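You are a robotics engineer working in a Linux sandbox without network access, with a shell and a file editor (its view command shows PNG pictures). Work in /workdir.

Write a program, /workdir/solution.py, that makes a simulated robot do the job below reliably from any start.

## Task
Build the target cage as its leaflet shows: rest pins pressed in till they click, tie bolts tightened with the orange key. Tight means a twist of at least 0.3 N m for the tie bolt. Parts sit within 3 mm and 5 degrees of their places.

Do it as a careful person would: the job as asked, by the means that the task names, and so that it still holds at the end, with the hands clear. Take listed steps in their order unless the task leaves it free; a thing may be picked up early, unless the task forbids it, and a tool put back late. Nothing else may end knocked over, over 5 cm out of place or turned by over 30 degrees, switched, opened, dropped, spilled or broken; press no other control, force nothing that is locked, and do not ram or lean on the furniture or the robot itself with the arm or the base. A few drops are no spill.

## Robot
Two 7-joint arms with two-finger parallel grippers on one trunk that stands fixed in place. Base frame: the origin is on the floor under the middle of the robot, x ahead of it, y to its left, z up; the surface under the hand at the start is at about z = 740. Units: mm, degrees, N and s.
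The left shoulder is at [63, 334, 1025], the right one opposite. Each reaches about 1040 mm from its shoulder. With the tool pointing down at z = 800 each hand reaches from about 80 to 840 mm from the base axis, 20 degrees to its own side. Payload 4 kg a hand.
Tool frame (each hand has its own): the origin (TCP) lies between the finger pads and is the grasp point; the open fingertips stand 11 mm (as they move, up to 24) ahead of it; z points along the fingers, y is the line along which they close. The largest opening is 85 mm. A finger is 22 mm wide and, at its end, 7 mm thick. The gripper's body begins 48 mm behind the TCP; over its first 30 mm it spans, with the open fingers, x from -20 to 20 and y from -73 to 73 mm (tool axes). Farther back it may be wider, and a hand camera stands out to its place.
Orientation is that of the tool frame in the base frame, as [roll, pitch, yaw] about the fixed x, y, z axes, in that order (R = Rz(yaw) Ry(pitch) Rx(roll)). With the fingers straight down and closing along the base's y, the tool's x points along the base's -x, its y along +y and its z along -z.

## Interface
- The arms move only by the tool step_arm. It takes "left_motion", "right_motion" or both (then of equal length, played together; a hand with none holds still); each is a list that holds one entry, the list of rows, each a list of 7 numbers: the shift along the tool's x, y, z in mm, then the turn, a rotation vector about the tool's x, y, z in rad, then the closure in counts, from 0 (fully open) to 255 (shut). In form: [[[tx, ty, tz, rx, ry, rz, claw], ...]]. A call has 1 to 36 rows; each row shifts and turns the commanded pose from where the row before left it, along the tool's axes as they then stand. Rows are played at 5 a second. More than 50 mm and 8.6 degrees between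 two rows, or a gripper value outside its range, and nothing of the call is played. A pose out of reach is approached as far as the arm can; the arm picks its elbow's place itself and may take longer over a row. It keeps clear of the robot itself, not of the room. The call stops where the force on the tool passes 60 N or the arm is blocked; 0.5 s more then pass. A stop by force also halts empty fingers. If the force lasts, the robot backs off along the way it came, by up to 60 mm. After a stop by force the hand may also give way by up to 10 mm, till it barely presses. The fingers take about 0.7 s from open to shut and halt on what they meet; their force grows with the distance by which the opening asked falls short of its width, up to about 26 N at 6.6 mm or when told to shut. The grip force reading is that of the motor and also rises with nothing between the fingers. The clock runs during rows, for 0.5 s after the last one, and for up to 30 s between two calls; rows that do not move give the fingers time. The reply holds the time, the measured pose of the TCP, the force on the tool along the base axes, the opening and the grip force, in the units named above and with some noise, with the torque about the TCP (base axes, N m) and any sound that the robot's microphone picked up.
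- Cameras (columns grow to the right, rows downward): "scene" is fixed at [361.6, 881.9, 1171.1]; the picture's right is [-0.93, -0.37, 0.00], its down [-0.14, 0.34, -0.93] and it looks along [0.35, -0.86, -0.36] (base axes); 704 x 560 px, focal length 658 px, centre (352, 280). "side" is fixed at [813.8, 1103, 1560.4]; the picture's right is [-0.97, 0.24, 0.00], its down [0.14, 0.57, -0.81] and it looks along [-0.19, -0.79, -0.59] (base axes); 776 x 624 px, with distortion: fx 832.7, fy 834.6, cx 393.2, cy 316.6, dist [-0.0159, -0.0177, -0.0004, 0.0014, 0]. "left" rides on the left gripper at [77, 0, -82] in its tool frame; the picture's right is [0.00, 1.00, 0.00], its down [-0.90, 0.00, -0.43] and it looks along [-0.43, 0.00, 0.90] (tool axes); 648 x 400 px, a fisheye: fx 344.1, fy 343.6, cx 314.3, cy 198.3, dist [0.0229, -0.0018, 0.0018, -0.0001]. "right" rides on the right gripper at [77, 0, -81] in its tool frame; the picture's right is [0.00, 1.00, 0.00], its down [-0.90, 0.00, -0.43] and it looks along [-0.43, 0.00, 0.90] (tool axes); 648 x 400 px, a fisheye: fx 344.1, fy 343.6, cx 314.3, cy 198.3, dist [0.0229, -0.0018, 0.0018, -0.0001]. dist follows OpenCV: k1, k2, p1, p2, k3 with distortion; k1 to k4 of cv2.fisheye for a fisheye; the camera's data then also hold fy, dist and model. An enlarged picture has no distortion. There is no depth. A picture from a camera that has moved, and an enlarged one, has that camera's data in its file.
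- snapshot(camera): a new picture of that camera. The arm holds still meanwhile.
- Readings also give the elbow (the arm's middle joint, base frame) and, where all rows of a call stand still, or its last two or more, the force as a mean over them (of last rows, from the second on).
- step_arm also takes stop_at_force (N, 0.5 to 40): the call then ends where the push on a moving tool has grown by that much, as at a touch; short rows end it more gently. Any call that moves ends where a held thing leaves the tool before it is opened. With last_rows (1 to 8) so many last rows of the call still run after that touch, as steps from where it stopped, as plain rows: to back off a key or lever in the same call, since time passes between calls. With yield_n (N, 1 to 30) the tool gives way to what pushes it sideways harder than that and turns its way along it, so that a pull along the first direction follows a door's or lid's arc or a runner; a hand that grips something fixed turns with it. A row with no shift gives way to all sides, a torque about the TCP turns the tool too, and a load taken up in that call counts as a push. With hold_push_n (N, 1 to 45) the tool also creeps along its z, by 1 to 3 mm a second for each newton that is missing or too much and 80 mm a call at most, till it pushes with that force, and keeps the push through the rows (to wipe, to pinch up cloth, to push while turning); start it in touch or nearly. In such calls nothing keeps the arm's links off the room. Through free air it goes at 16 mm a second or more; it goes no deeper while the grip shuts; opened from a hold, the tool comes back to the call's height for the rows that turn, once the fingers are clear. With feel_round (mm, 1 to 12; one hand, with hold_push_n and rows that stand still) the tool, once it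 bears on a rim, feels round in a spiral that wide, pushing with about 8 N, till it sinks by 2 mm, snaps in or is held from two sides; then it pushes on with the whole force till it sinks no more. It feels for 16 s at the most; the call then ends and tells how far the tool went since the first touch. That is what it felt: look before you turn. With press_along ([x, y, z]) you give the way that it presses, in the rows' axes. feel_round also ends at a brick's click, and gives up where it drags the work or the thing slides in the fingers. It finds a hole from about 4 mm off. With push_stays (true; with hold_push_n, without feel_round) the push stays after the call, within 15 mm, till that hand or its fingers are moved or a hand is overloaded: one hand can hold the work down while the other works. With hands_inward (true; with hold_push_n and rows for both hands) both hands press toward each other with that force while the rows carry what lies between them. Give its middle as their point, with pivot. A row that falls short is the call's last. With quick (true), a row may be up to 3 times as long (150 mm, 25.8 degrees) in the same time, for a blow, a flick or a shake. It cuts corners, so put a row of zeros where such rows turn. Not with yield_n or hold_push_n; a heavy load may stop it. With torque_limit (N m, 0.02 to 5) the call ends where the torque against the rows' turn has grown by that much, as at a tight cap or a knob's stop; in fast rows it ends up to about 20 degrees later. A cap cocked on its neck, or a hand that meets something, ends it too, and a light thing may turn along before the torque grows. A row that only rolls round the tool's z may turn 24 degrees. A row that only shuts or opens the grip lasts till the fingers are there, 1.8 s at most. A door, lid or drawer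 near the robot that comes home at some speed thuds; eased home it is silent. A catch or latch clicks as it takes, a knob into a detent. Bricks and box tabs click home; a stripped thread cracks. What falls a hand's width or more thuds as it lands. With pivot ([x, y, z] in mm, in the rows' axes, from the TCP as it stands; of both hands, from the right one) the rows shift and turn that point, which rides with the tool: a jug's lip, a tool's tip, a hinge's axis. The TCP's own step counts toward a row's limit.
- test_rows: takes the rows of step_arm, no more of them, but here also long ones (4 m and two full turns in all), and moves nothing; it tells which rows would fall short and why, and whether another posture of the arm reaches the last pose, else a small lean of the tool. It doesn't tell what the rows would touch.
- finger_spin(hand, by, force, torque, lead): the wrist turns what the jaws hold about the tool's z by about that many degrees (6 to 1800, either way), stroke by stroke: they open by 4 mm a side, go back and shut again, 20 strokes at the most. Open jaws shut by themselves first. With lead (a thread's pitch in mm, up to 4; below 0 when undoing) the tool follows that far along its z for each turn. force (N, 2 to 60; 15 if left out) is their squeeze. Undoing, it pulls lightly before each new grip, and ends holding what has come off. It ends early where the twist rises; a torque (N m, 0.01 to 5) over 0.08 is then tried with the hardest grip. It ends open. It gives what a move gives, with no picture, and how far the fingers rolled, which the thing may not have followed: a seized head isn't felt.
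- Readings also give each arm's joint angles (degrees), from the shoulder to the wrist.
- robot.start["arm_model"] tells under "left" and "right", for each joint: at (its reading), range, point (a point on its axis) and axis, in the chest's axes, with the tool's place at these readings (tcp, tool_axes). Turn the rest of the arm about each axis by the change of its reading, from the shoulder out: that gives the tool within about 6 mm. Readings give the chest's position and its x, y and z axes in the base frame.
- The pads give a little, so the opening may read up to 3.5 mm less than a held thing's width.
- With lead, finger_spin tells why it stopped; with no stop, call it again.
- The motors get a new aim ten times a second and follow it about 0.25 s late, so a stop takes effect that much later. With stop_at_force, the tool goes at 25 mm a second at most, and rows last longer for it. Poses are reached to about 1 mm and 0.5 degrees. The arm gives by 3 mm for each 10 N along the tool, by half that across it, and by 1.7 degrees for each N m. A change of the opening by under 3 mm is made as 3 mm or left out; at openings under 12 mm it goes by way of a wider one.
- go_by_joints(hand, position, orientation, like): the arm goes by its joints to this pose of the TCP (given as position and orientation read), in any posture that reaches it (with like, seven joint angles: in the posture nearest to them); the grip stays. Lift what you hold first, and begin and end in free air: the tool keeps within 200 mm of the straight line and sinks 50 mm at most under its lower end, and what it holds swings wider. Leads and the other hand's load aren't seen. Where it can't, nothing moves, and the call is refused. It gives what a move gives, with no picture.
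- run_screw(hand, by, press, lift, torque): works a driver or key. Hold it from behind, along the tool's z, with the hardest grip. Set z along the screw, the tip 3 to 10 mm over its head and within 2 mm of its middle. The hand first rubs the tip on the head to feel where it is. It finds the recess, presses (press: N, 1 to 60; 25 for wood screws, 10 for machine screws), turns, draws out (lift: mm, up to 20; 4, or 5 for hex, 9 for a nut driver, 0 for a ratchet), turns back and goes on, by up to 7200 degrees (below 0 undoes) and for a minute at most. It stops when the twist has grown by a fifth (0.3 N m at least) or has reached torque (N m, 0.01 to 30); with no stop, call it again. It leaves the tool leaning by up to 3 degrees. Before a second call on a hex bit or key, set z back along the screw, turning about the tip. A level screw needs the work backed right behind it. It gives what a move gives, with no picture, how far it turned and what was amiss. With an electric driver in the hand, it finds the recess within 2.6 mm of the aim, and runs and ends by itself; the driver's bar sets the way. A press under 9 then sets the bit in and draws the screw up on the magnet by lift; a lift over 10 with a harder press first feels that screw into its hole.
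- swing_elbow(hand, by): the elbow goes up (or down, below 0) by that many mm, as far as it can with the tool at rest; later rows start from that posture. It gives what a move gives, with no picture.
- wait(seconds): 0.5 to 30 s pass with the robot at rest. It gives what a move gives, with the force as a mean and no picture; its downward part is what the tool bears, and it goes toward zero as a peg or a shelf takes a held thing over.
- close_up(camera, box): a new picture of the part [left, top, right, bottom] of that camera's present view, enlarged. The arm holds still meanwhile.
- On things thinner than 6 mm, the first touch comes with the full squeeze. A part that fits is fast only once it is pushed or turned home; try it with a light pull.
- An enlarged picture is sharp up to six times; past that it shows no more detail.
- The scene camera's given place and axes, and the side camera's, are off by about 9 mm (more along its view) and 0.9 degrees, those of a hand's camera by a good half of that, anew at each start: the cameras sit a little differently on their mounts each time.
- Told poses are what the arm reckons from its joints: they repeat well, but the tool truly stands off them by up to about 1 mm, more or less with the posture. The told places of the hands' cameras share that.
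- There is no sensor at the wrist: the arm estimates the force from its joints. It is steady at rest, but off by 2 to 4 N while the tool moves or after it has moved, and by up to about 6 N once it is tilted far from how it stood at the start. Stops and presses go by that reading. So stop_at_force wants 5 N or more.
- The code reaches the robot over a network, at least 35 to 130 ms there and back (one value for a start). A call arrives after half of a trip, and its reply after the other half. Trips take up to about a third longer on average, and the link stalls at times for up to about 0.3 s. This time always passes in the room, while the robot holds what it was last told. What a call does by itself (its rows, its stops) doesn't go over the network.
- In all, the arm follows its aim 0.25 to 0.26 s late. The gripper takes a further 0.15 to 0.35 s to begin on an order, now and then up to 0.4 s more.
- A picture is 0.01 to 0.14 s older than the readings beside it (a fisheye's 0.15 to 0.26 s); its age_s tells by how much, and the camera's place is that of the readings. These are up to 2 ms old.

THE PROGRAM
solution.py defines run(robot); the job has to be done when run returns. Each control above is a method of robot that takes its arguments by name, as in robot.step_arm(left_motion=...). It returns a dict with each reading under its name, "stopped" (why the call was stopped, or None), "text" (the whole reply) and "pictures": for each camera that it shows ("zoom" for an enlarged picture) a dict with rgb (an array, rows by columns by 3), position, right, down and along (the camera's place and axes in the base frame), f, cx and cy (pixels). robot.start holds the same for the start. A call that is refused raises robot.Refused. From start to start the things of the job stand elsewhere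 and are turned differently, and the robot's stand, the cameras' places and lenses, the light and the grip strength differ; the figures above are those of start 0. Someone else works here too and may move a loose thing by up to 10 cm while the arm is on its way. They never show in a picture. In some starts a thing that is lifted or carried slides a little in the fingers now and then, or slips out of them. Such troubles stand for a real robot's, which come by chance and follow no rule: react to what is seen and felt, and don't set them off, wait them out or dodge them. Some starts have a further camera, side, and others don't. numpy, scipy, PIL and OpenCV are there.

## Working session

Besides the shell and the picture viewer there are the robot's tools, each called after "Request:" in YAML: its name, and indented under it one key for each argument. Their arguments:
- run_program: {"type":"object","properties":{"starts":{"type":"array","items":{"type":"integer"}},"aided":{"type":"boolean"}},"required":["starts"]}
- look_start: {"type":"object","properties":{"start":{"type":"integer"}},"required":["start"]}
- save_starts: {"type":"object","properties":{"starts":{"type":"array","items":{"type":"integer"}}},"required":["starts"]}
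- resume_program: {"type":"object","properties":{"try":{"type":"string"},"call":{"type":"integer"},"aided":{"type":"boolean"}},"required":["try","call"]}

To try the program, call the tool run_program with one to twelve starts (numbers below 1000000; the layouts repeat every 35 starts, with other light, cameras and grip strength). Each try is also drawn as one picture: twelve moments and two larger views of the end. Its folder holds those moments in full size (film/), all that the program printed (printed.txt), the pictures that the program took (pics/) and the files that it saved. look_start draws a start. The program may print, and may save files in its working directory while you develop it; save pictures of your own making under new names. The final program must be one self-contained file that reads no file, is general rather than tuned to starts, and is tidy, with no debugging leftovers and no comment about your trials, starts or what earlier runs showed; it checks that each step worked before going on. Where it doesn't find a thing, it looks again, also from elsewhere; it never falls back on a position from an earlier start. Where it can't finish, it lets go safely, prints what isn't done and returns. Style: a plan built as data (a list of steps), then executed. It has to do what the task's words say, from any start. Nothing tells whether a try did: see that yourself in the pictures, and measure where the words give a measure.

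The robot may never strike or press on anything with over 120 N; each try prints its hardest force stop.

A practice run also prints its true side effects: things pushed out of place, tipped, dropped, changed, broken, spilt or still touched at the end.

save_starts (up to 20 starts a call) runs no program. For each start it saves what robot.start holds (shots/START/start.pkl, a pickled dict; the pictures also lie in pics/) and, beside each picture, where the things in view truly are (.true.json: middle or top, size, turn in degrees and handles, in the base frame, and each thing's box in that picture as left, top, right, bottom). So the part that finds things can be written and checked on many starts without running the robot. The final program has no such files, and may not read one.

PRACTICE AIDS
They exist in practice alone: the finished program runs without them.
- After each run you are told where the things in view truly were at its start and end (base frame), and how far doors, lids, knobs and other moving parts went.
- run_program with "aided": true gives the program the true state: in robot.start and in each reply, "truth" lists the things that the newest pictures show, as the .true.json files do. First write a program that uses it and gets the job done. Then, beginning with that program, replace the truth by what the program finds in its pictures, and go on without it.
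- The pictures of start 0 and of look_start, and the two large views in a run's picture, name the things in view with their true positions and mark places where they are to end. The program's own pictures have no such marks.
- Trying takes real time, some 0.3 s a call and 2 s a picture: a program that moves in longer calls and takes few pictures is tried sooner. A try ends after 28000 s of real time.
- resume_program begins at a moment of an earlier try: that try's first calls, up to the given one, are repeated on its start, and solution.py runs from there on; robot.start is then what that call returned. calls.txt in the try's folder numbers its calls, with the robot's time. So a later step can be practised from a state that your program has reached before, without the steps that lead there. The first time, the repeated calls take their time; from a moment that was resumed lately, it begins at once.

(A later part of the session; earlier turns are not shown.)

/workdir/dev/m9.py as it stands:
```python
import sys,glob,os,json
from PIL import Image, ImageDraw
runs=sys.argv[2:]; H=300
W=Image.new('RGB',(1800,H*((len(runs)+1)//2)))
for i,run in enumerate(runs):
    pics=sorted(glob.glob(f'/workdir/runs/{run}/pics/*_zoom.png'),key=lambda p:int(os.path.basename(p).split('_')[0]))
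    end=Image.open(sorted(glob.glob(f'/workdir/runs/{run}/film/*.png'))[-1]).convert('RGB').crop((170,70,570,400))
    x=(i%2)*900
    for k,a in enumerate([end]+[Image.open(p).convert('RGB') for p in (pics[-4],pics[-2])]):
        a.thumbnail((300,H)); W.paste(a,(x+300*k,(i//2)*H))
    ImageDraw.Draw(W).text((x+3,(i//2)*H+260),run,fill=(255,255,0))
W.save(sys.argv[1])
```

Request:
run_program:
  starts: [148,152,153,154,155,156,157,158,159,160,161]

```text
start 148: the program ran to its end; ended at 1423 s after 749 calls; force stops 0; side effects: none; picture: runs/039_start148/film.png
truly, at the start (base frame, mm): cage base plate middle [701.0, -18.0, 747.0], turned -87.0 degrees; hexagon post middle [544.0, 297.0, 770.0], turned -48.0 degrees; hexagon post middle [492.0, 64.0, 770.0], turned 43.0 degrees; hexagon post middle [649.0, 290.0, 770.0], turned -23.0 degrees; hexagon post middle [465.0, 281.0, 770.0], turned 84.0 degrees; hexagon post middle [807.0, 279.0, 770.0], turned 73.0 degrees; hexagon post middle [709.0, 300.0, 770.0], turned 178.0 degrees; hexagon post middle [699.0, 138.0, 770.0], turned -71.0 degrees; hexagon post middle [754.0, 135.0, 770.0], turned -118.0 degrees; long cage bar middle [428.0, -8.0, 748.0], turned 99.0 degrees; short cage bar middle [441.0, -202.0, 748.0], turned -104.0 degrees; long cage bar middle [585.0, 19.0, 748.0], turned -104.0 degrees; short cage bar middle [445.0, 163.0, 748.0], turned -43.0 degrees; tie bolt middle [669.0, -165.0, 814.0], turned -90.0 degrees; tie bolt middle [670.0, -229.0, 814.0], turned -90.0 degrees; tie bolt middle [729.0, -165.0, 814.0], turned -90.0 degrees
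truly, at the end (base frame, mm): cage base plate middle [691.0, -13.0, 747.0], turned -86.0 degrees; hexagon post middle [722.0, 69.0, 837.0], turned -86.0 degrees; hexagon post middle [661.0, -95.0, 837.0], turned 39.0 degrees; hexagon post middle [661.0, -95.0, 776.0], turned -83.0 degrees; hexagon post middle [650.0, 64.0, 837.0], turned -91.0 degrees; hexagon post middle [733.0, -90.0, 776.0], turned 34.0 degrees; hexagon post middle [722.0, 69.0, 776.0], turned -145.0 degrees; hexagon post middle [733.0, -90.0, 837.0], turned -30.0 degrees; hexagon post middle [650.0, 64.0, 776.0], turned -86.0 degrees; long cage bar middle [727.0, -11.0, 807.0], turned 94.0 degrees; short cage bar middle [686.0, 67.0, 868.0], turned -176.0 degrees; long cage bar middle [655.0, -15.0, 807.0], turned -86.0 degrees; short cage bar middle [697.0, -93.0, 868.0], turned -176.0 degrees; tie bolt middle [650.0, 64.0, 815.0], turned -16.0 degrees; tie bolt middle [661.0, -96.0, 815.0], turned -29.0 degrees; tie bolt middle [722.0, 69.0, 815.0], turned -143.0 degrees
stand an upper post (4 of 4): the post has slipped out of the fingers
drop in a tie bolt (4 of 4): the tie bolt has slipped out of the fingers
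The cage is built and its bolts are tight.

start 152: the program ran to its end; ended at 1920 s after 1304 calls; force stops 0; side effects: none; picture: runs/039_start152/film.png
truly, at the start (base frame, mm): cage base plate middle [545.0, -524.0, 747.0], turned -136.0 degrees; hexagon post middle [485.0, -286.0, 770.0], turned 155.0 degrees; hexagon post middle [548.0, -212.0, 770.0], turned -17.0 degrees; hexagon post middle [461.0, -231.0, 770.0], turned 13.0 degrees; hexagon post middle [880.0, -423.0, 770.0], turned -111.0 degrees; hexagon post middle [675.0, -254.0, 770.0], turned -47.0 degrees; hexagon post middle [673.0, -447.0, 770.0], turned -135.0 degrees; hexagon post middle [728.0, -297.0, 770.0], turned 43.0 degrees; hexagon post middle [572.0, -171.0, 770.0], turned 168.0 degrees; long cage bar middle [346.0, -332.0, 748.0], turned -133.0 degrees; short cage bar middle [238.0, -451.0, 748.0], turned 42.0 degrees; long cage bar middle [404.0, -399.0, 748.0], turned -135.0 degrees; short cage bar middle [490.0, -388.0, 748.0], turned 35.0 degrees; tie bolt middle [380.0, -618.0, 814.0], turned -134.0 degrees; tie bolt middle [336.0, -665.0, 814.0], turned -134.0 degrees; tie bolt middle [423.0, -660.0, 814.0], turned -134.0 degrees
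truly, at the end (base frame, mm): cage base plate middle [545.0, -524.0, 747.0], turned -136.0 degrees; hexagon post middle [513.0, -605.0, 837.0], turned 104.0 degrees; hexagon post middle [629.0, -494.0, 837.0], turned -136.0 degrees; hexagon post middle [462.0, -552.0, 837.0], turned -16.0 degrees; hexagon post middle [513.0, -605.0, 776.0], turned -136.0 degrees; hexagon post middle [578.0, -442.0, 776.0], turned -136.0 degrees; hexagon post middle [628.0, -494.0, 776.0], turned -136.0 degrees; hexagon post middle [579.0, -442.0, 837.0], turned -17.0 degrees; hexagon post middle [462.0, -553.0, 776.0], turned 103.0 degrees; long cage bar middle [520.0, -497.0, 807.0], turned -137.0 degrees; short cage bar middle [616.0, -257.0, 766.0], turned 135.0 degrees; long cage bar middle [571.0, -549.0, 807.0], turned -136.0 degrees; short cage bar middle [604.0, -468.0, 868.0], turned -46.0 degrees; tie bolt middle [380.0, -618.0, 814.0], turned -134.0 degrees; tie bolt middle [336.0, -665.0, 814.0], turned -134.0 degrees; tie bolt middle [423.0, -660.0, 814.0], turned -134.0 degrees
stand an upper post (1 of 4): the post has slipped out of the fingers
lay a short bar (2 of 2): the short bar has slipped out of the fingers
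lay a short bar (2 of 2): the short bar is not where it was
lay a short bar (2 of 2): the short bar has slipped out of the fingers
Not done: lay a short bar (2 of 2); drop in a tie bolt (1 of 4); drop in a tie bolt (2 of 4); drop in a tie bolt (3 of 4); drop in a tie bolt (4 of 4); tighten a tie bolt (1 of 4); tighten a tie bolt (2 of 4); tighten a tie bolt (3 of 4); tighten a tie bolt (4 of 4)

start 153: the program ran to its end; ended at 1325 s after 649 calls; force stops 0; side effects: none; picture: runs/039_start153/film.png
truly, at the start (base frame, mm): cage base plate middle [701.0, 65.0, 747.0], turned 92.0 degrees; hexagon post middle [700.0, 197.0, 770.0], turned -4.0 degrees; hexagon post middle [446.0, 300.0, 770.0], turned 13.0 degrees; hexagon post middle [834.0, 347.0, 770.0], turned -156.0 degrees; hexagon post middle [518.0, 189.0, 770.0], turned 176.0 degrees; hexagon post middle [703.0, 351.0, 770.0], turned -175.0 degrees; hexagon post middle [493.0, 339.0, 770.0], turned 174.0 degrees; hexagon post middle [847.0, 297.0, 770.0], turned -14.0 degrees; hexagon post middle [628.0, 345.0, 770.0], turned 179.0 degrees; long cage bar middle [439.0, 149.0, 748.0], turned 82.0 degrees; short cage bar middle [573.0, 13.0, 748.0], turned -75.0 degrees; long cage bar middle [507.0, 66.0, 748.0], turned -94.0 degrees; short cage bar middle [574.0, 138.0, 748.0], turned -90.0 degrees; tie bolt middle [676.0, -104.0, 814.0], turned -86.0 degrees; tie bolt middle [680.0, -167.0, 814.0], turned -86.0 degrees; tie bolt middle [735.0, -100.0, 814.0], turned -86.0 degrees
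truly, at the end (base frame, mm): cage base plate middle [691.0, 67.0, 747.0], turned 91.0 degrees; hexagon post middle [726.0, 147.0, 776.0], turned -29.0 degrees; hexagon post middle [653.0, 146.0, 837.0], turned -31.0 degrees; hexagon post middle [729.0, -12.0, 837.0], turned -148.0 degrees; hexagon post middle [725.0, 147.0, 837.0], turned -148.0 degrees; hexagon post middle [657.0, -14.0, 776.0], turned 89.0 degrees; hexagon post middle [653.0, 146.0, 776.0], turned 90.0 degrees; hexagon post middle [657.0, -14.0, 837.0], turned -29.0 degrees; hexagon post middle [729.0, -12.0, 776.0], turned 91.0 degrees; long cage bar middle [727.0, 68.0, 807.0], turned 91.0 degrees; short cage bar middle [689.0, 147.0, 868.0], turned 1.0 degrees; long cage bar middle [655.0, 66.0, 807.0], turned -89.0 degrees; short cage bar middle [693.0, -13.0, 868.0], turned 1.0 degrees; tie bolt middle [725.0, 147.0, 815.0], turned -64.0 degrees; tie bolt middle [654.0, 146.0, 815.0], turned -70.0 degrees; tie bolt middle [729.0, -13.0, 815.0], turned -107.0 degrees
lay a long bar (1 of 2): the long bar is not where it was
The cage is built and its bolts are tight.

start 154: the program ran to its end; ended at 3227 s after 1205 calls; force stops 0; side effects: none; picture: runs/039_start154/film.png
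truly, at the start (base frame, mm): cage base plate middle [638.0, 84.0, 747.0], turned -94.0 degrees; hexagon post middle [417.0, 332.0, 770.0], turned 130.0 degrees; hexagon post middle [445.0, 210.0, 770.0], turned -3.0 degrees; hexagon post middle [578.0, 344.0, 770.0], turned 72.0 degrees; hexagon post middle [386.0, 245.0, 770.0], turned 144.0 degrees; hexagon post middle [441.0, 264.0, 770.0], turned -6.0 degrees; hexagon post middle [392.0, 181.0, 770.0], turned 176.0 degrees; hexagon post middle [501.0, 348.0, 770.0], turned 141.0 degrees; hexagon post middle [761.0, 338.0, 751.0], turned 82.0 degrees; long cage bar middle [407.0, 57.0, 748.0], turned 84.0 degrees; short cage bar middle [531.0, 22.0, 748.0], turned 105.0 degrees; long cage bar middle [463.0, 63.0, 748.0], turned -94.0 degrees; short cage bar middle [526.0, 138.0, 748.0], turned -90.0 degrees; tie bolt middle [644.0, -79.0, 814.0], turned -91.0 degrees; tie bolt middle [643.0, -143.0, 814.0], turned -91.0 degrees; tie bolt middle [704.0, -80.0, 814.0], turned -91.0 degrees
truly, at the end (base frame, mm): cage base plate middle [629.0, 84.0, 747.0], turned -94.0 degrees; hexagon post middle [587.0, 7.0, 837.0], turned 147.0 degrees; hexagon post middle [670.0, 161.0, 837.0], turned 26.0 degrees; hexagon post middle [660.0, 1.0, 776.0], turned 27.0 degrees; hexagon post middle [659.0, 1.0, 837.0], turned 146.0 degrees; hexagon post middle [670.0, 161.0, 776.0], turned -94.0 degrees; hexagon post middle [599.0, 166.0, 837.0], turned 146.0 degrees; hexagon post middle [587.0, 6.0, 776.0], turned 147.0 degrees; hexagon post middle [598.0, 166.0, 776.0], turned -93.0 degrees; long cage bar middle [665.0, 81.0, 807.0], turned 86.0 degrees; short cage bar middle [634.0, 164.0, 868.0], turned 176.0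 degrees; long cage bar middle [593.0, 86.0, 807.0], turned -94.0 degrees; short cage bar middle [623.0, 4.0, 868.0], turned 176.0 degrees; tie bolt middle [670.0, 161.0, 815.0], turned -102.0 degrees; tie bolt middle [659.0, 1.0, 815.0], turned -84.0 degrees; tie bolt middle [598.0, 166.0, 815.0], turned -123.0 degrees
stand an upper post (2 of 4): the post has slipped out of the fingers
stand an upper post (4 of 4): the post is not where it was
stand an upper post (4 of 4): the post is not where it was
stand an upper post (4 of 4): the post is not where it was
stand an upper post (4 of 4): the post is not where it was
stand an upper post (4 of 4): the post is not where it was
stand an upper post (4 of 4): the post is not where it was
stand an upper post (4 of 4): the post is not where it was
stand an upper post (4 of 4): the post is not where it was
stand an upper post (4 of 4): the post is not where it was
The cage is built and its bolts are tight.

start 155: the program ran to its end; ended at 1534 s after 769 calls; force stops 0; side effects: none; picture: runs/039_start155/film.png
truly, at the start (base frame, mm): cage base plate middle [686.0, -28.0, 747.0], turned -92.0 degrees; hexagon post middle [438.0, 234.0, 770.0], turned 140.0 degrees; hexagon post middle [720.0, 254.0, 760.0], turned -1.0 degrees; hexagon post middle [664.0, 108.0, 770.0], turned 27.0 degrees; hexagon post middle [762.0, 103.0, 770.0], turned 179.0 degrees; hexagon post middle [876.0, 237.0, 770.0], turned 164.0 degrees; hexagon post middle [476.0, 131.0, 770.0], turned -115.0 degrees; hexagon post middle [786.0, 266.0, 770.0], turned -26.0 degrees; hexagon post middle [494.0, 223.0, 770.0], turned -96.0 degrees; long cage bar middle [459.0, -5.0, 748.0], turned -81.0 degrees; short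 cage bar middle [589.0, -100.0, 748.0], turned -96.0 degrees; long cage bar middle [531.0, -47.0, 748.0], turned 91.0 degrees; short cage bar middle [580.0, 26.0, 748.0], turned -97.0 degrees; tie bolt middle [676.0, -227.0, 814.0], turned -88.0 degrees; tie bolt middle [679.0, -291.0, 814.0], turned -88.0 degrees; tie bolt middle [736.0, -224.0, 814.0], turned -88.0 degrees
truly, at the end (base frame, mm): cage base plate middle [678.0, -29.0, 747.0], turned -92.0 degrees; hexagon post middle [717.0, 50.0, 837.0], turned 147.0 degrees; hexagon post middle [712.0, -110.0, 776.0], turned -92.0 degrees; hexagon post middle [717.0, 50.0, 776.0], turned -31.0 degrees; hexagon post middle [711.0, -110.0, 837.0], turned -92.0 degrees; hexagon post middle [645.0, 52.0, 837.0], turned 149.0 degrees; hexagon post middle [639.0, -108.0, 837.0], turned -93.0 degrees; hexagon post middle [639.0, -108.0, 776.0], turned -92.0 degrees; hexagon post middle [645.0, 52.0, 776.0], turned -92.0 degrees; long cage bar middle [715.0, -30.0, 807.0], turned -92.0 degrees; short cage bar middle [675.0, -108.0, 868.0], turned 178.0 degrees; long cage bar middle [642.0, -28.0, 807.0], turned 88.0 degrees; short cage bar middle [681.0, 51.0, 868.0], turned 178.0 degrees; tie bolt middle [711.0, -110.0, 815.0], turned -42.0 degrees; tie bolt middle [645.0, 52.0, 815.0], turned -41.0 degrees; tie bolt middle [717.0, 50.0, 815.0], turned -35.0 degrees
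stand a lower post (2 of 4): the post has slipped out of the fingers
stand a lower post (4 of 4): the post has slipped out of the fingers
The cage is built and its bolts are tight.

start 156: the program ran to its end; ended at 1366 s after 676 calls; force stops 0; side effects: none; picture: runs/039_start156/film.png
truly, at the start (base frame, mm): cage base plate middle [583.0, -88.0, 747.0], turned -90.0 degrees; hexagon post middle [368.0, 72.0, 770.0], turned 74.0 degrees; hexagon post middle [668.0, 130.0, 770.0], turned 154.0 degrees; hexagon post middle [559.0, 200.0, 770.0], turned -77.0 degrees; hexagon post middle [321.0, 87.0, 770.0], turned 24.0 degrees; hexagon post middle [567.0, 154.0, 776.0], turned -90.0 degrees; hexagon post middle [663.0, 45.0, 770.0], turned 157.0 degrees; hexagon post middle [723.0, 202.0, 770.0], turned 58.0 degrees; hexagon post middle [357.0, 149.0, 770.0], turned -155.0 degrees; long cage bar middle [353.0, -79.0, 748.0], turned -104.0 degrees; short cage bar middle [485.0, -158.0, 748.0], turned -84.0 degrees; long cage bar middle [433.0, -54.0, 748.0], turned -90.0 degrees; short cage bar middle [476.0, -41.0, 748.0], turned -91.0 degrees; tie bolt middle [533.0, -256.0, 814.0], turned -90.0 degrees; tie bolt middle [532.0, -320.0, 814.0], turned -90.0 degrees; tie bolt middle [593.0, -256.0, 814.0], turned -90.0 degrees
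truly, at the end (base frame, mm): cage base plate middle [575.0, -92.0, 747.0], turned -91.0 degrees; hexagon post middle [612.0, -13.0, 837.0], turned 29.0 degrees; hexagon post middle [538.0, -171.0, 776.0], turned 149.0 degrees; hexagon post middle [540.0, -11.0, 776.0], turned -94.0 degrees; hexagon post middle [540.0, -11.0, 837.0], turned -90.0 degrees; hexagon post middle [610.0, -172.0, 837.0], turned -91.0 degrees; hexagon post middle [612.0, -12.0, 776.0], turned 149.0 degrees; hexagon post middle [610.0, -172.0, 776.0], turned 29.0 degrees; hexagon post middle [538.0, -171.0, 837.0], turned -91.0 degrees; long cage bar middle [611.0, -92.0, 807.0], turned -91.0 degrees; short cage bar middle [576.0, -12.0, 868.0], turned -1.0 degrees; long cage bar middle [539.0, -91.0, 807.0], turned -91.0 degrees; short cage bar middle [574.0, -171.0, 868.0], turned -1.0 degrees; tie bolt middle [613.0, -12.0, 815.0], turned -54.0 degrees; tie bolt middle [610.0, -172.0, 815.0], turned -128.0 degrees; tie bolt middle [541.0, -11.0, 815.0], turned -148.0 degrees
The cage is built and its bolts are tight.

start 157: the program ran to its end; ended at 1542 s after 720 calls; force stops 0; side effects: none; picture: runs/039_start157/film.png
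truly, at the start (base frame, mm): cage base plate middle [678.0, 70.0, 747.0], turned -90.0 degrees; hexagon post middle [536.0, 353.0, 751.0], turned -147.0 degrees; hexagon post middle [777.0, 270.0, 759.0], turned -55.0 degrees; hexagon post middle [610.0, 348.0, 770.0], turned -174.0 degrees; hexagon post middle [499.0, 268.0, 770.0], turned 33.0 degrees; hexagon post middle [655.0, 354.0, 760.0], turned 42.0 degrees; hexagon post middle [761.0, -29.0, 770.0], turned -113.0 degrees; hexagon post middle [441.0, 319.0, 770.0], turned 18.0 degrees; hexagon post middle [829.0, 348.0, 770.0], turned -144.0 degrees; long cage bar middle [436.0, 115.0, 748.0], turned -78.0 degrees; short cage bar middle [584.0, -11.0, 748.0], turned -91.0 degrees; long cage bar middle [518.0, 68.0, 748.0], turned -89.0 degrees; short cage bar middle [588.0, 139.0, 748.0], turned -91.0 degrees; tie bolt middle [599.0, -131.0, 814.0], turned -89.0 degrees; tie bolt middle [601.0, -195.0, 814.0], turned -89.0 degrees; tie bolt middle [659.0, -129.0, 814.0], turned -89.0 degrees
truly, at the end (base frame, mm): cage base plate middle [672.0, 70.0, 747.0], turned -90.0 degrees; hexagon post middle [708.0, -10.0, 837.0], turned -90.0 degrees; hexagon post middle [635.0, -10.0, 837.0], turned 32.0 degrees; hexagon post middle [708.0, 150.0, 837.0], turned 149.0 degrees; hexagon post middle [635.0, -10.0, 776.0], turned 31.0 degrees; hexagon post middle [635.0, 150.0, 837.0], turned -90.0 degrees; hexagon post middle [708.0, -10.0, 776.0], turned -90.0 degrees; hexagon post middle [635.0, 150.0, 776.0], turned 31.0 degrees; hexagon post middle [708.0, 150.0, 776.0], turned -89.0 degrees; long cage bar middle [708.0, 70.0, 807.0], turned -90.0 degrees; short cage bar middle [671.0, 150.0, 868.0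], turned 0.0 degrees; long cage bar middle [635.0, 70.0, 807.0], turned -90.0 degrees; short cage bar middle [672.0, -10.0, 868.0], turned 0.0 degrees; tie bolt middle [708.0, -10.0, 815.0], turned -82.0 degrees; tie bolt middle [707.0, 150.0, 815.0], turned -76.0 degrees; tie bolt middle [635.0, 150.0, 815.0], turned -94.0 degrees
lay a long bar (1 of 2): something is in the way of the fingers
The cage is built and its bolts are tight.

start 158: the program ran to its end; ended at 1431 s after 676 calls; force stops 0; side effects: none; picture: runs/039_start158/film.png
truly, at the start (base frame, mm): cage base plate middle [671.0, -41.0, 747.0], turned -88.0 degrees; hexagon post middle [487.0, 150.0, 770.0], turned 41.0 degrees; hexagon post middle [441.0, 192.0, 770.0], turned -74.0 degrees; hexagon post middle [665.0, 248.0, 770.0], turned -108.0 degrees; hexagon post middle [649.0, 82.0, 756.0], turned -20.0 degrees; hexagon post middle [566.0, 7.0, 770.0], turned 96.0 degrees; hexagon post middle [607.0, 251.0, 770.0], turned 159.0 degrees; hexagon post middle [725.0, 86.0, 751.0], turned 9.0 degrees; hexagon post middle [826.0, 220.0, 770.0], turned -165.0 degrees; long cage bar middle [449.0, 8.0, 748.0], turned -94.0 degrees; short cage bar middle [501.0, 50.0, 748.0], turned -92.0 degrees; long cage bar middle [446.0, -212.0, 748.0], turned -88.0 degrees; short cage bar middle [540.0, -56.0, 748.0], turned -164.0 degrees; tie bolt middle [700.0, -214.0, 814.0], turned -90.0 degrees; tie bolt middle [700.0, -278.0, 814.0], turned -90.0 degrees; tie bolt middle [760.0, -213.0, 814.0], turned -90.0 degrees
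truly, at the end (base frame, mm): cage base plate middle [662.0, -41.0, 747.0], turned -88.0 degrees; hexagon post middle [695.0, 40.0, 837.0], turned 31.0 degrees; hexagon post middle [623.0, 38.0, 837.0], turned -94.0 degrees; hexagon post middle [695.0, 40.0, 776.0], turned -88.0 degrees; hexagon post middle [701.0, -120.0, 776.0], turned 32.0 degrees; hexagon post middle [628.0, -123.0, 776.0], turned 151.0 degrees; hexagon post middle [623.0, 37.0, 776.0], turned 31.0 degrees; hexagon post middle [701.0, -120.0, 837.0], turned -89.0 degrees; hexagon post middle [628.0, -122.0, 837.0], turned 150.0 degrees; long cage bar middle [625.0, -43.0, 807.0], turned -88.0 degrees; short cage bar middle [664.0, -121.0, 868.0], turned -178.0 degrees; long cage bar middle [698.0, -40.0, 807.0], turned -88.0 degrees; short cage bar middle [659.0, 39.0, 868.0], turned -178.0 degrees; tie bolt middle [628.0, -122.0, 815.0], turned -108.0 degrees; tie bolt middle [695.0, 40.0, 815.0], turned -148.0 degrees; tie bolt middle [623.0, 38.0, 815.0], turned -85.0 degrees
lay a long bar (1 of 2): the long bar is not where it was
The cage is built and its bolts are tight.

start 159: the program ran to its end; ended at 1503 s after 735 calls; force stops 0; side effects: none; picture: runs/039_start159/film.png
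truly, at the start (base frame, mm): cage base plate middle [649.0, 1.0, 747.0], turned -90.0 degrees; hexagon post middle [391.0, 283.0, 770.0], turned -171.0 degrees; hexagon post middle [430.0, 177.0, 770.0], turned -19.0 degrees; hexagon post middle [635.0, 137.0, 770.0], turned -115.0 degrees; hexagon post middle [550.0, 299.0, 770.0], turned -27.0 degrees; hexagon post middle [498.0, 295.0, 770.0], turned 147.0 degrees; hexagon post middle [420.0, 236.0, 770.0], turned -17.0 degrees; hexagon post middle [393.0, 94.0, 770.0], turned 33.0 degrees; hexagon post middle [716.0, 168.0, 770.0], turned -70.0 degrees; long cage bar middle [384.0, -47.0, 748.0], turned -102.0 degrees; short cage bar middle [534.0, -58.0, 748.0], turned -87.0 degrees; long cage bar middle [475.0, 16.0, 748.0], turned -92.0 degrees; short cage bar middle [533.0, 83.0, 748.0], turned -81.0 degrees; tie bolt middle [609.0, -184.0, 814.0], turned -97.0 degrees; tie bolt middle [602.0, -248.0, 814.0], turned -97.0 degrees; tie bolt middle [669.0, -191.0, 814.0], turned -97.0 degrees
truly, at the end (base frame, mm): cage base plate middle [644.0, -1.0, 747.0], turned -91.0 degrees; hexagon post middle [607.0, -80.0, 837.0], turned 146.0 degrees; hexagon post middle [679.0, -80.0, 837.0], turned 31.0 degrees; hexagon post middle [679.0, -81.0, 776.0], turned -90.0 degrees; hexagon post middle [680.0, 79.0, 837.0], turned -90.0 degrees; hexagon post middle [607.0, -80.0, 776.0], turned 149.0 degrees; hexagon post middle [609.0, 80.0, 837.0], turned 27.0 degrees; hexagon post middle [608.0, 80.0, 776.0], turned 149.0 degrees; hexagon post middle [681.0, 79.0, 776.0], turned -91.0 degrees; long cage bar middle [608.0, 0.0, 807.0], turned -91.0 degrees; short cage bar middle [645.0, 80.0, 868.0], turned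 -1.0 degrees; long cage bar middle [680.0, 0.0, 807.0], turned -90.0 degrees; short cage bar middle [643.0, -80.0, 868.0], turned 0.0 degrees; tie bolt middle [681.0, 79.0, 815.0], turned -91.0 degrees; tie bolt middle [679.0, -81.0, 815.0], turned -145.0 degrees; tie bolt middle [609.0, 80.0, 815.0], turned -33.0 degrees
lay a long bar (1 of 2): the long bar is not where it was
lay a short bar (2 of 2): the short bar has slipped out of the fingers
lay a short bar (2 of 2): the short bar has slipped out of the fingers
The cage is built and its bolts are tight.

start 160: the program ran to its end; ended at 1341 s after 641 calls; force stops 0; side effects: none; picture: runs/039_start160/film.png
truly, at the start (base frame, mm): cage base plate middle [678.0, -30.0, 747.0], turned -90.0 degrees; hexagon post middle [590.0, 248.0, 770.0], turned 66.0 degrees; hexagon post middle [435.0, 146.0, 770.0], turned -30.0 degrees; hexagon post middle [582.0, 44.0, 770.0], turned 21.0 degrees; hexagon post middle [490.0, 129.0, 770.0], turned 180.0 degrees; hexagon post middle [634.0, 249.0, 770.0], turned 111.0 degrees; hexagon post middle [704.0, 254.0, 760.0], turned 141.0 degrees; hexagon post middle [444.0, 248.0, 770.0], turned 135.0 degrees; hexagon post middle [763.0, -47.0, 770.0], turned -161.0 degrees; long cage bar middle [472.0, -2.0, 748.0], turned -91.0 degrees; short cage bar middle [591.0, -103.0, 748.0], turned -91.0 degrees; long cage bar middle [536.0, -33.0, 748.0], turned -89.0 degrees; short cage bar middle [421.0, -17.0, 748.0], turned 90.0 degrees; tie bolt middle [672.0, -232.0, 814.0], turned -90.0 degrees; tie bolt middle [673.0, -296.0, 814.0], turned -90.0 degrees; tie bolt middle [732.0, -232.0, 814.0], turned -90.0 degrees
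truly, at the end (base frame, mm): cage base plate middle [671.0, -32.0, 747.0], turned -90.0 degrees; hexagon post middle [706.0, -112.0, 837.0], turned 31.0 degrees; hexagon post middle [707.0, 48.0, 837.0], turned -90.0 degrees; hexagon post middle [634.0, -112.0, 776.0], turned 30.0 degrees; hexagon post middle [707.0, 48.0, 776.0], turned 150.0 degrees; hexagon post middle [634.0, -112.0, 837.0], turned 89.0 degrees; hexagon post middle [706.0, -112.0, 776.0], turned 30.0 degrees; hexagon post middle [635.0, 48.0, 837.0], turned 30.0 degrees; hexagon post middle [635.0, 48.0, 776.0], turned -91.0 degrees; long cage bar middle [634.0, -32.0, 807.0], turned -90.0 degrees; short cage bar middle [670.0, -112.0, 868.0], turned -180.0 degrees; long cage bar middle [707.0, -32.0, 807.0], turned -90.0 degrees; short cage bar middle [671.0, 48.0, 868.0], turned 0.0 degrees; tie bolt middle [634.0, -112.0, 815.0], turned -95.0 degrees; tie bolt middle [707.0, 48.0, 815.0], turned -20.0 degrees; tie bolt middle [706.0, -112.0, 815.0], turned -129.0 degrees
The cage is built and its bolts are tight.

start 161: the program ran to its end; ended at 1428 s after 714 calls; force stops 0; side effects: none; picture: runs/039_start161/film.png
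truly, at the start (base frame, mm): cage base plate middle [646.0, -29.0, 747.0], turned -88.0 degrees; hexagon post middle [421.0, 193.0, 770.0], turned -40.0 degrees; hexagon post middle [412.0, 142.0, 770.0], turned -142.0 degrees; hexagon post middle [573.0, 237.0, 770.0], turned 104.0 degrees; hexagon post middle [502.0, 87.0, 751.0], turned -5.0 degrees; hexagon post middle [713.0, 185.0, 770.0], turned -100.0 degrees; hexagon post middle [445.0, 238.0, 770.0], turned -171.0 degrees; hexagon post middle [766.0, 282.0, 770.0], turned 113.0 degrees; hexagon post middle [598.0, 106.0, 770.0], turned 66.0 degrees; long cage bar middle [413.0, -25.0, 748.0], turned -86.0 degrees; short cage bar middle [458.0, -163.0, 748.0], turned 176.0 degrees; long cage bar middle [468.0, -30.0, 748.0], turned -90.0 degrees; short cage bar middle [535.0, 13.0, 748.0], turned -64.0 degrees; tie bolt middle [628.0, -224.0, 814.0], turned -89.0 degrees; tie bolt middle [629.0, -288.0, 814.0], turned -89.0 degrees; tie bolt middle [688.0, -223.0, 814.0], turned -89.0 degrees
truly, at the end (base frame, mm): cage base plate middle [641.0, -33.0, 747.0], turned -88.0 degrees; hexagon post middle [607.0, -114.0, 776.0], turned -91.0 degrees; hexagon post middle [602.0, 46.0, 776.0], turned 152.0 degrees; hexagon post middle [679.0, -111.0, 837.0], turned 32.0 degrees; hexagon post middle [602.0, 46.0, 837.0], turned -90.0 degrees; hexagon post middle [674.0, 48.0, 837.0], turned -88.0 degrees; hexagon post middle [679.0, -111.0, 776.0], turned 151.0 degrees; hexagon post middle [607.0, -114.0, 837.0], turned 31.0 degrees; hexagon post middle [674.0, 48.0, 776.0], turned 31.0 degrees; long cage bar middle [604.0, -34.0, 807.0], turned -88.0 degrees; short cage bar middle [643.0, -112.0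, 868.0], turned -178.0 degrees; long cage bar middle [677.0, -31.0, 807.0], turned -88.0 degrees; short cage bar middle [638.0, 47.0, 868.0], turned 2.0 degrees; tie bolt middle [679.0, -112.0, 815.0], turned -159.0 degrees; tie bolt middle [607.0, -114.0, 815.0], turned -36.0 degrees; tie bolt middle [674.0, 48.0, 815.0], turned -88.0 degrees
press in a rest pin (1 of 3): the rest pin has slipped out of the fingers
lay a short bar (2 of 2): the short bar has slipped out of the fingers
The cage is built and its bolts are tight.
```

```bash
cd /workdir; cmp solution.py dev/final_v3.py && echo same; python3 dev/m9.py v/e0.png $(ls runs | grep ^039 | tail -10)
```

```text
same
```

View /workdir/v/e0.png

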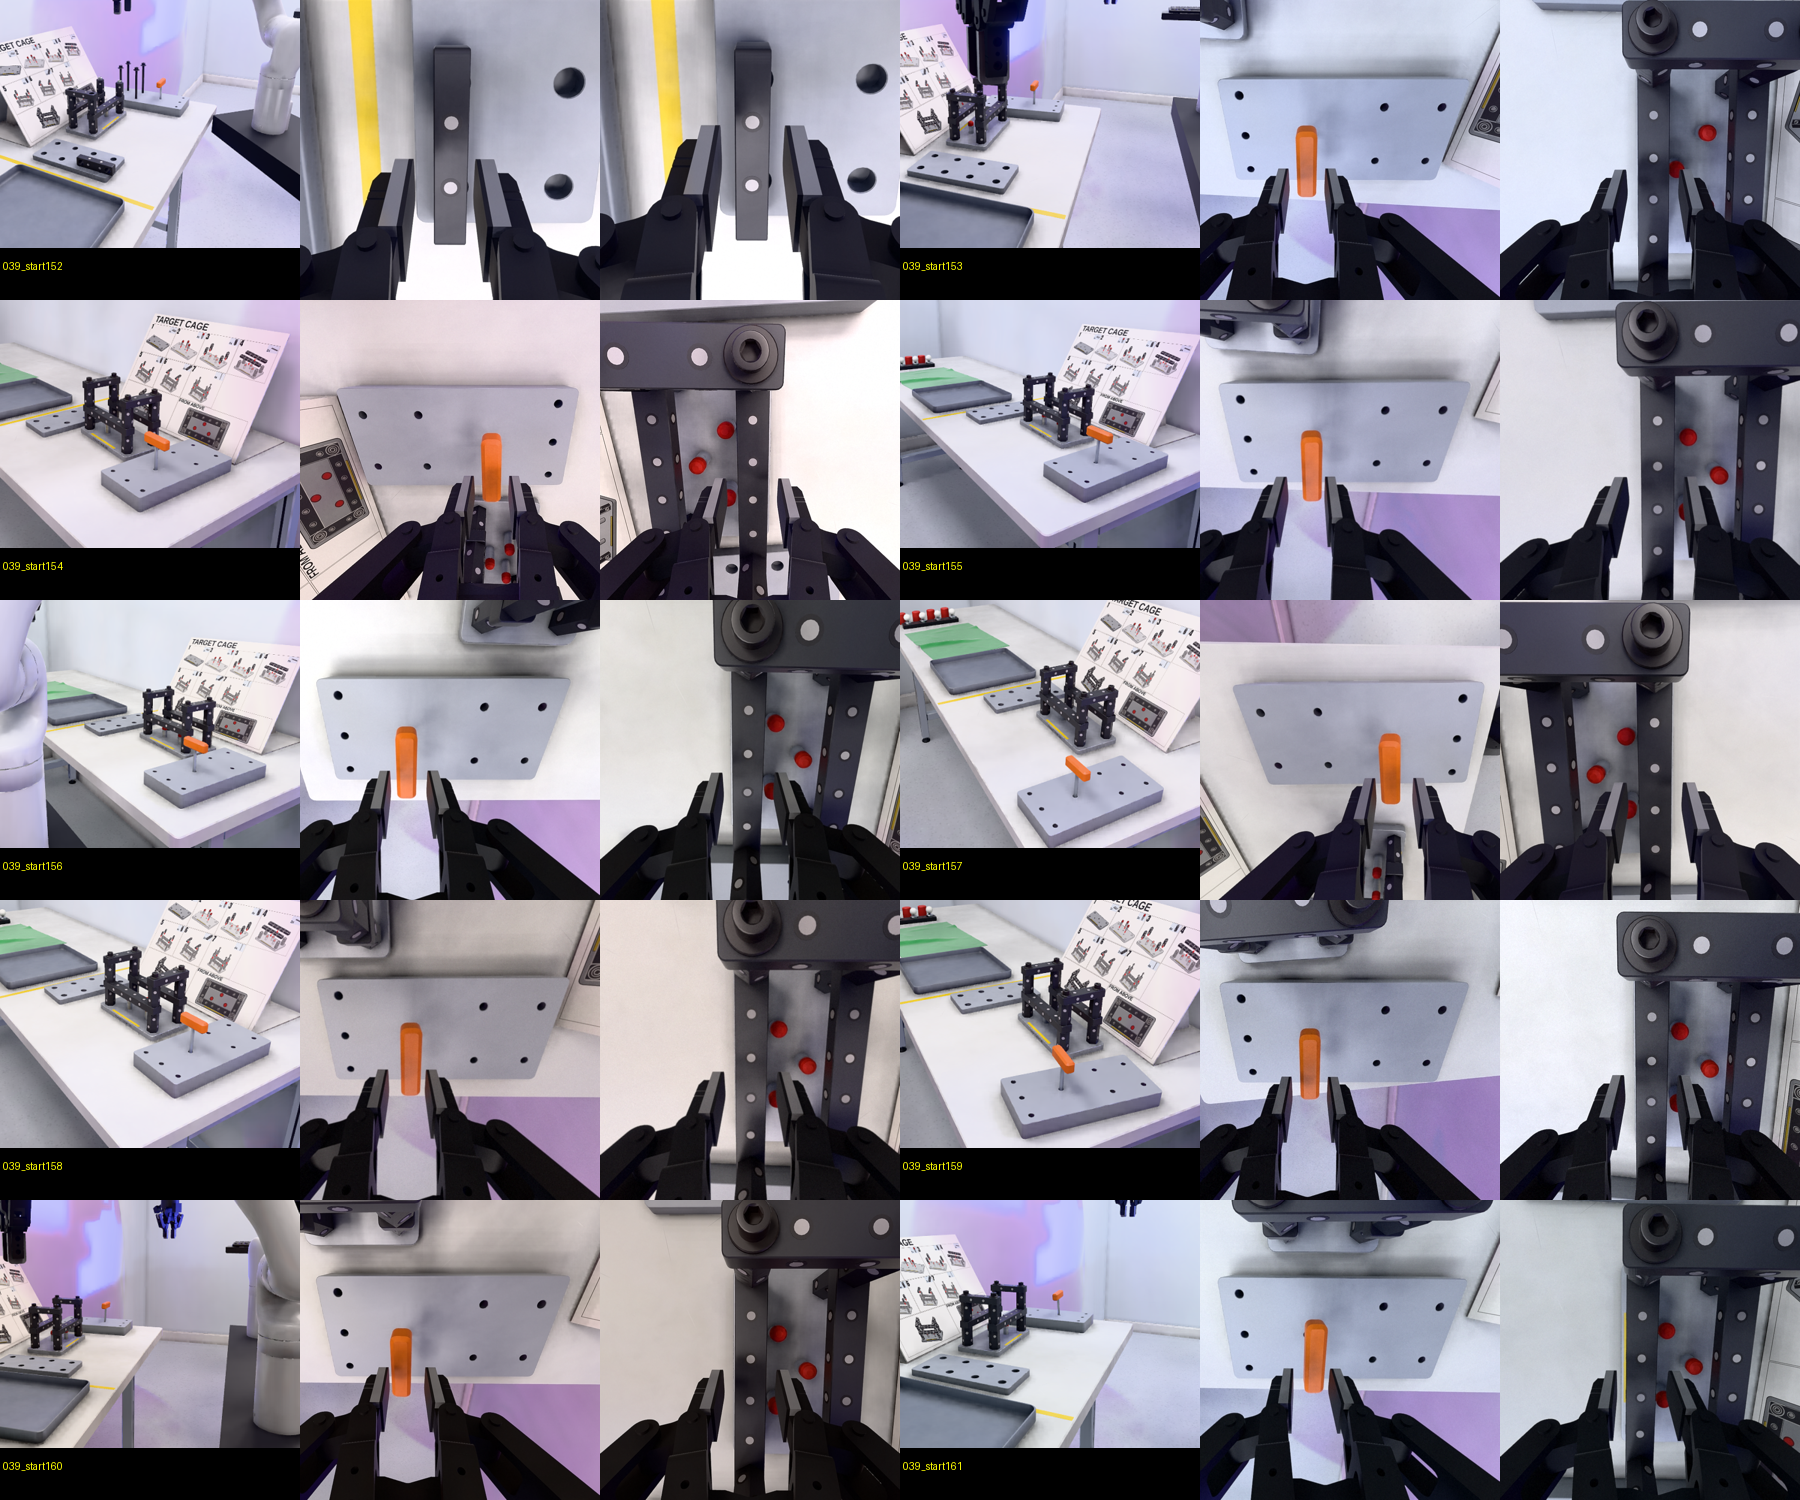

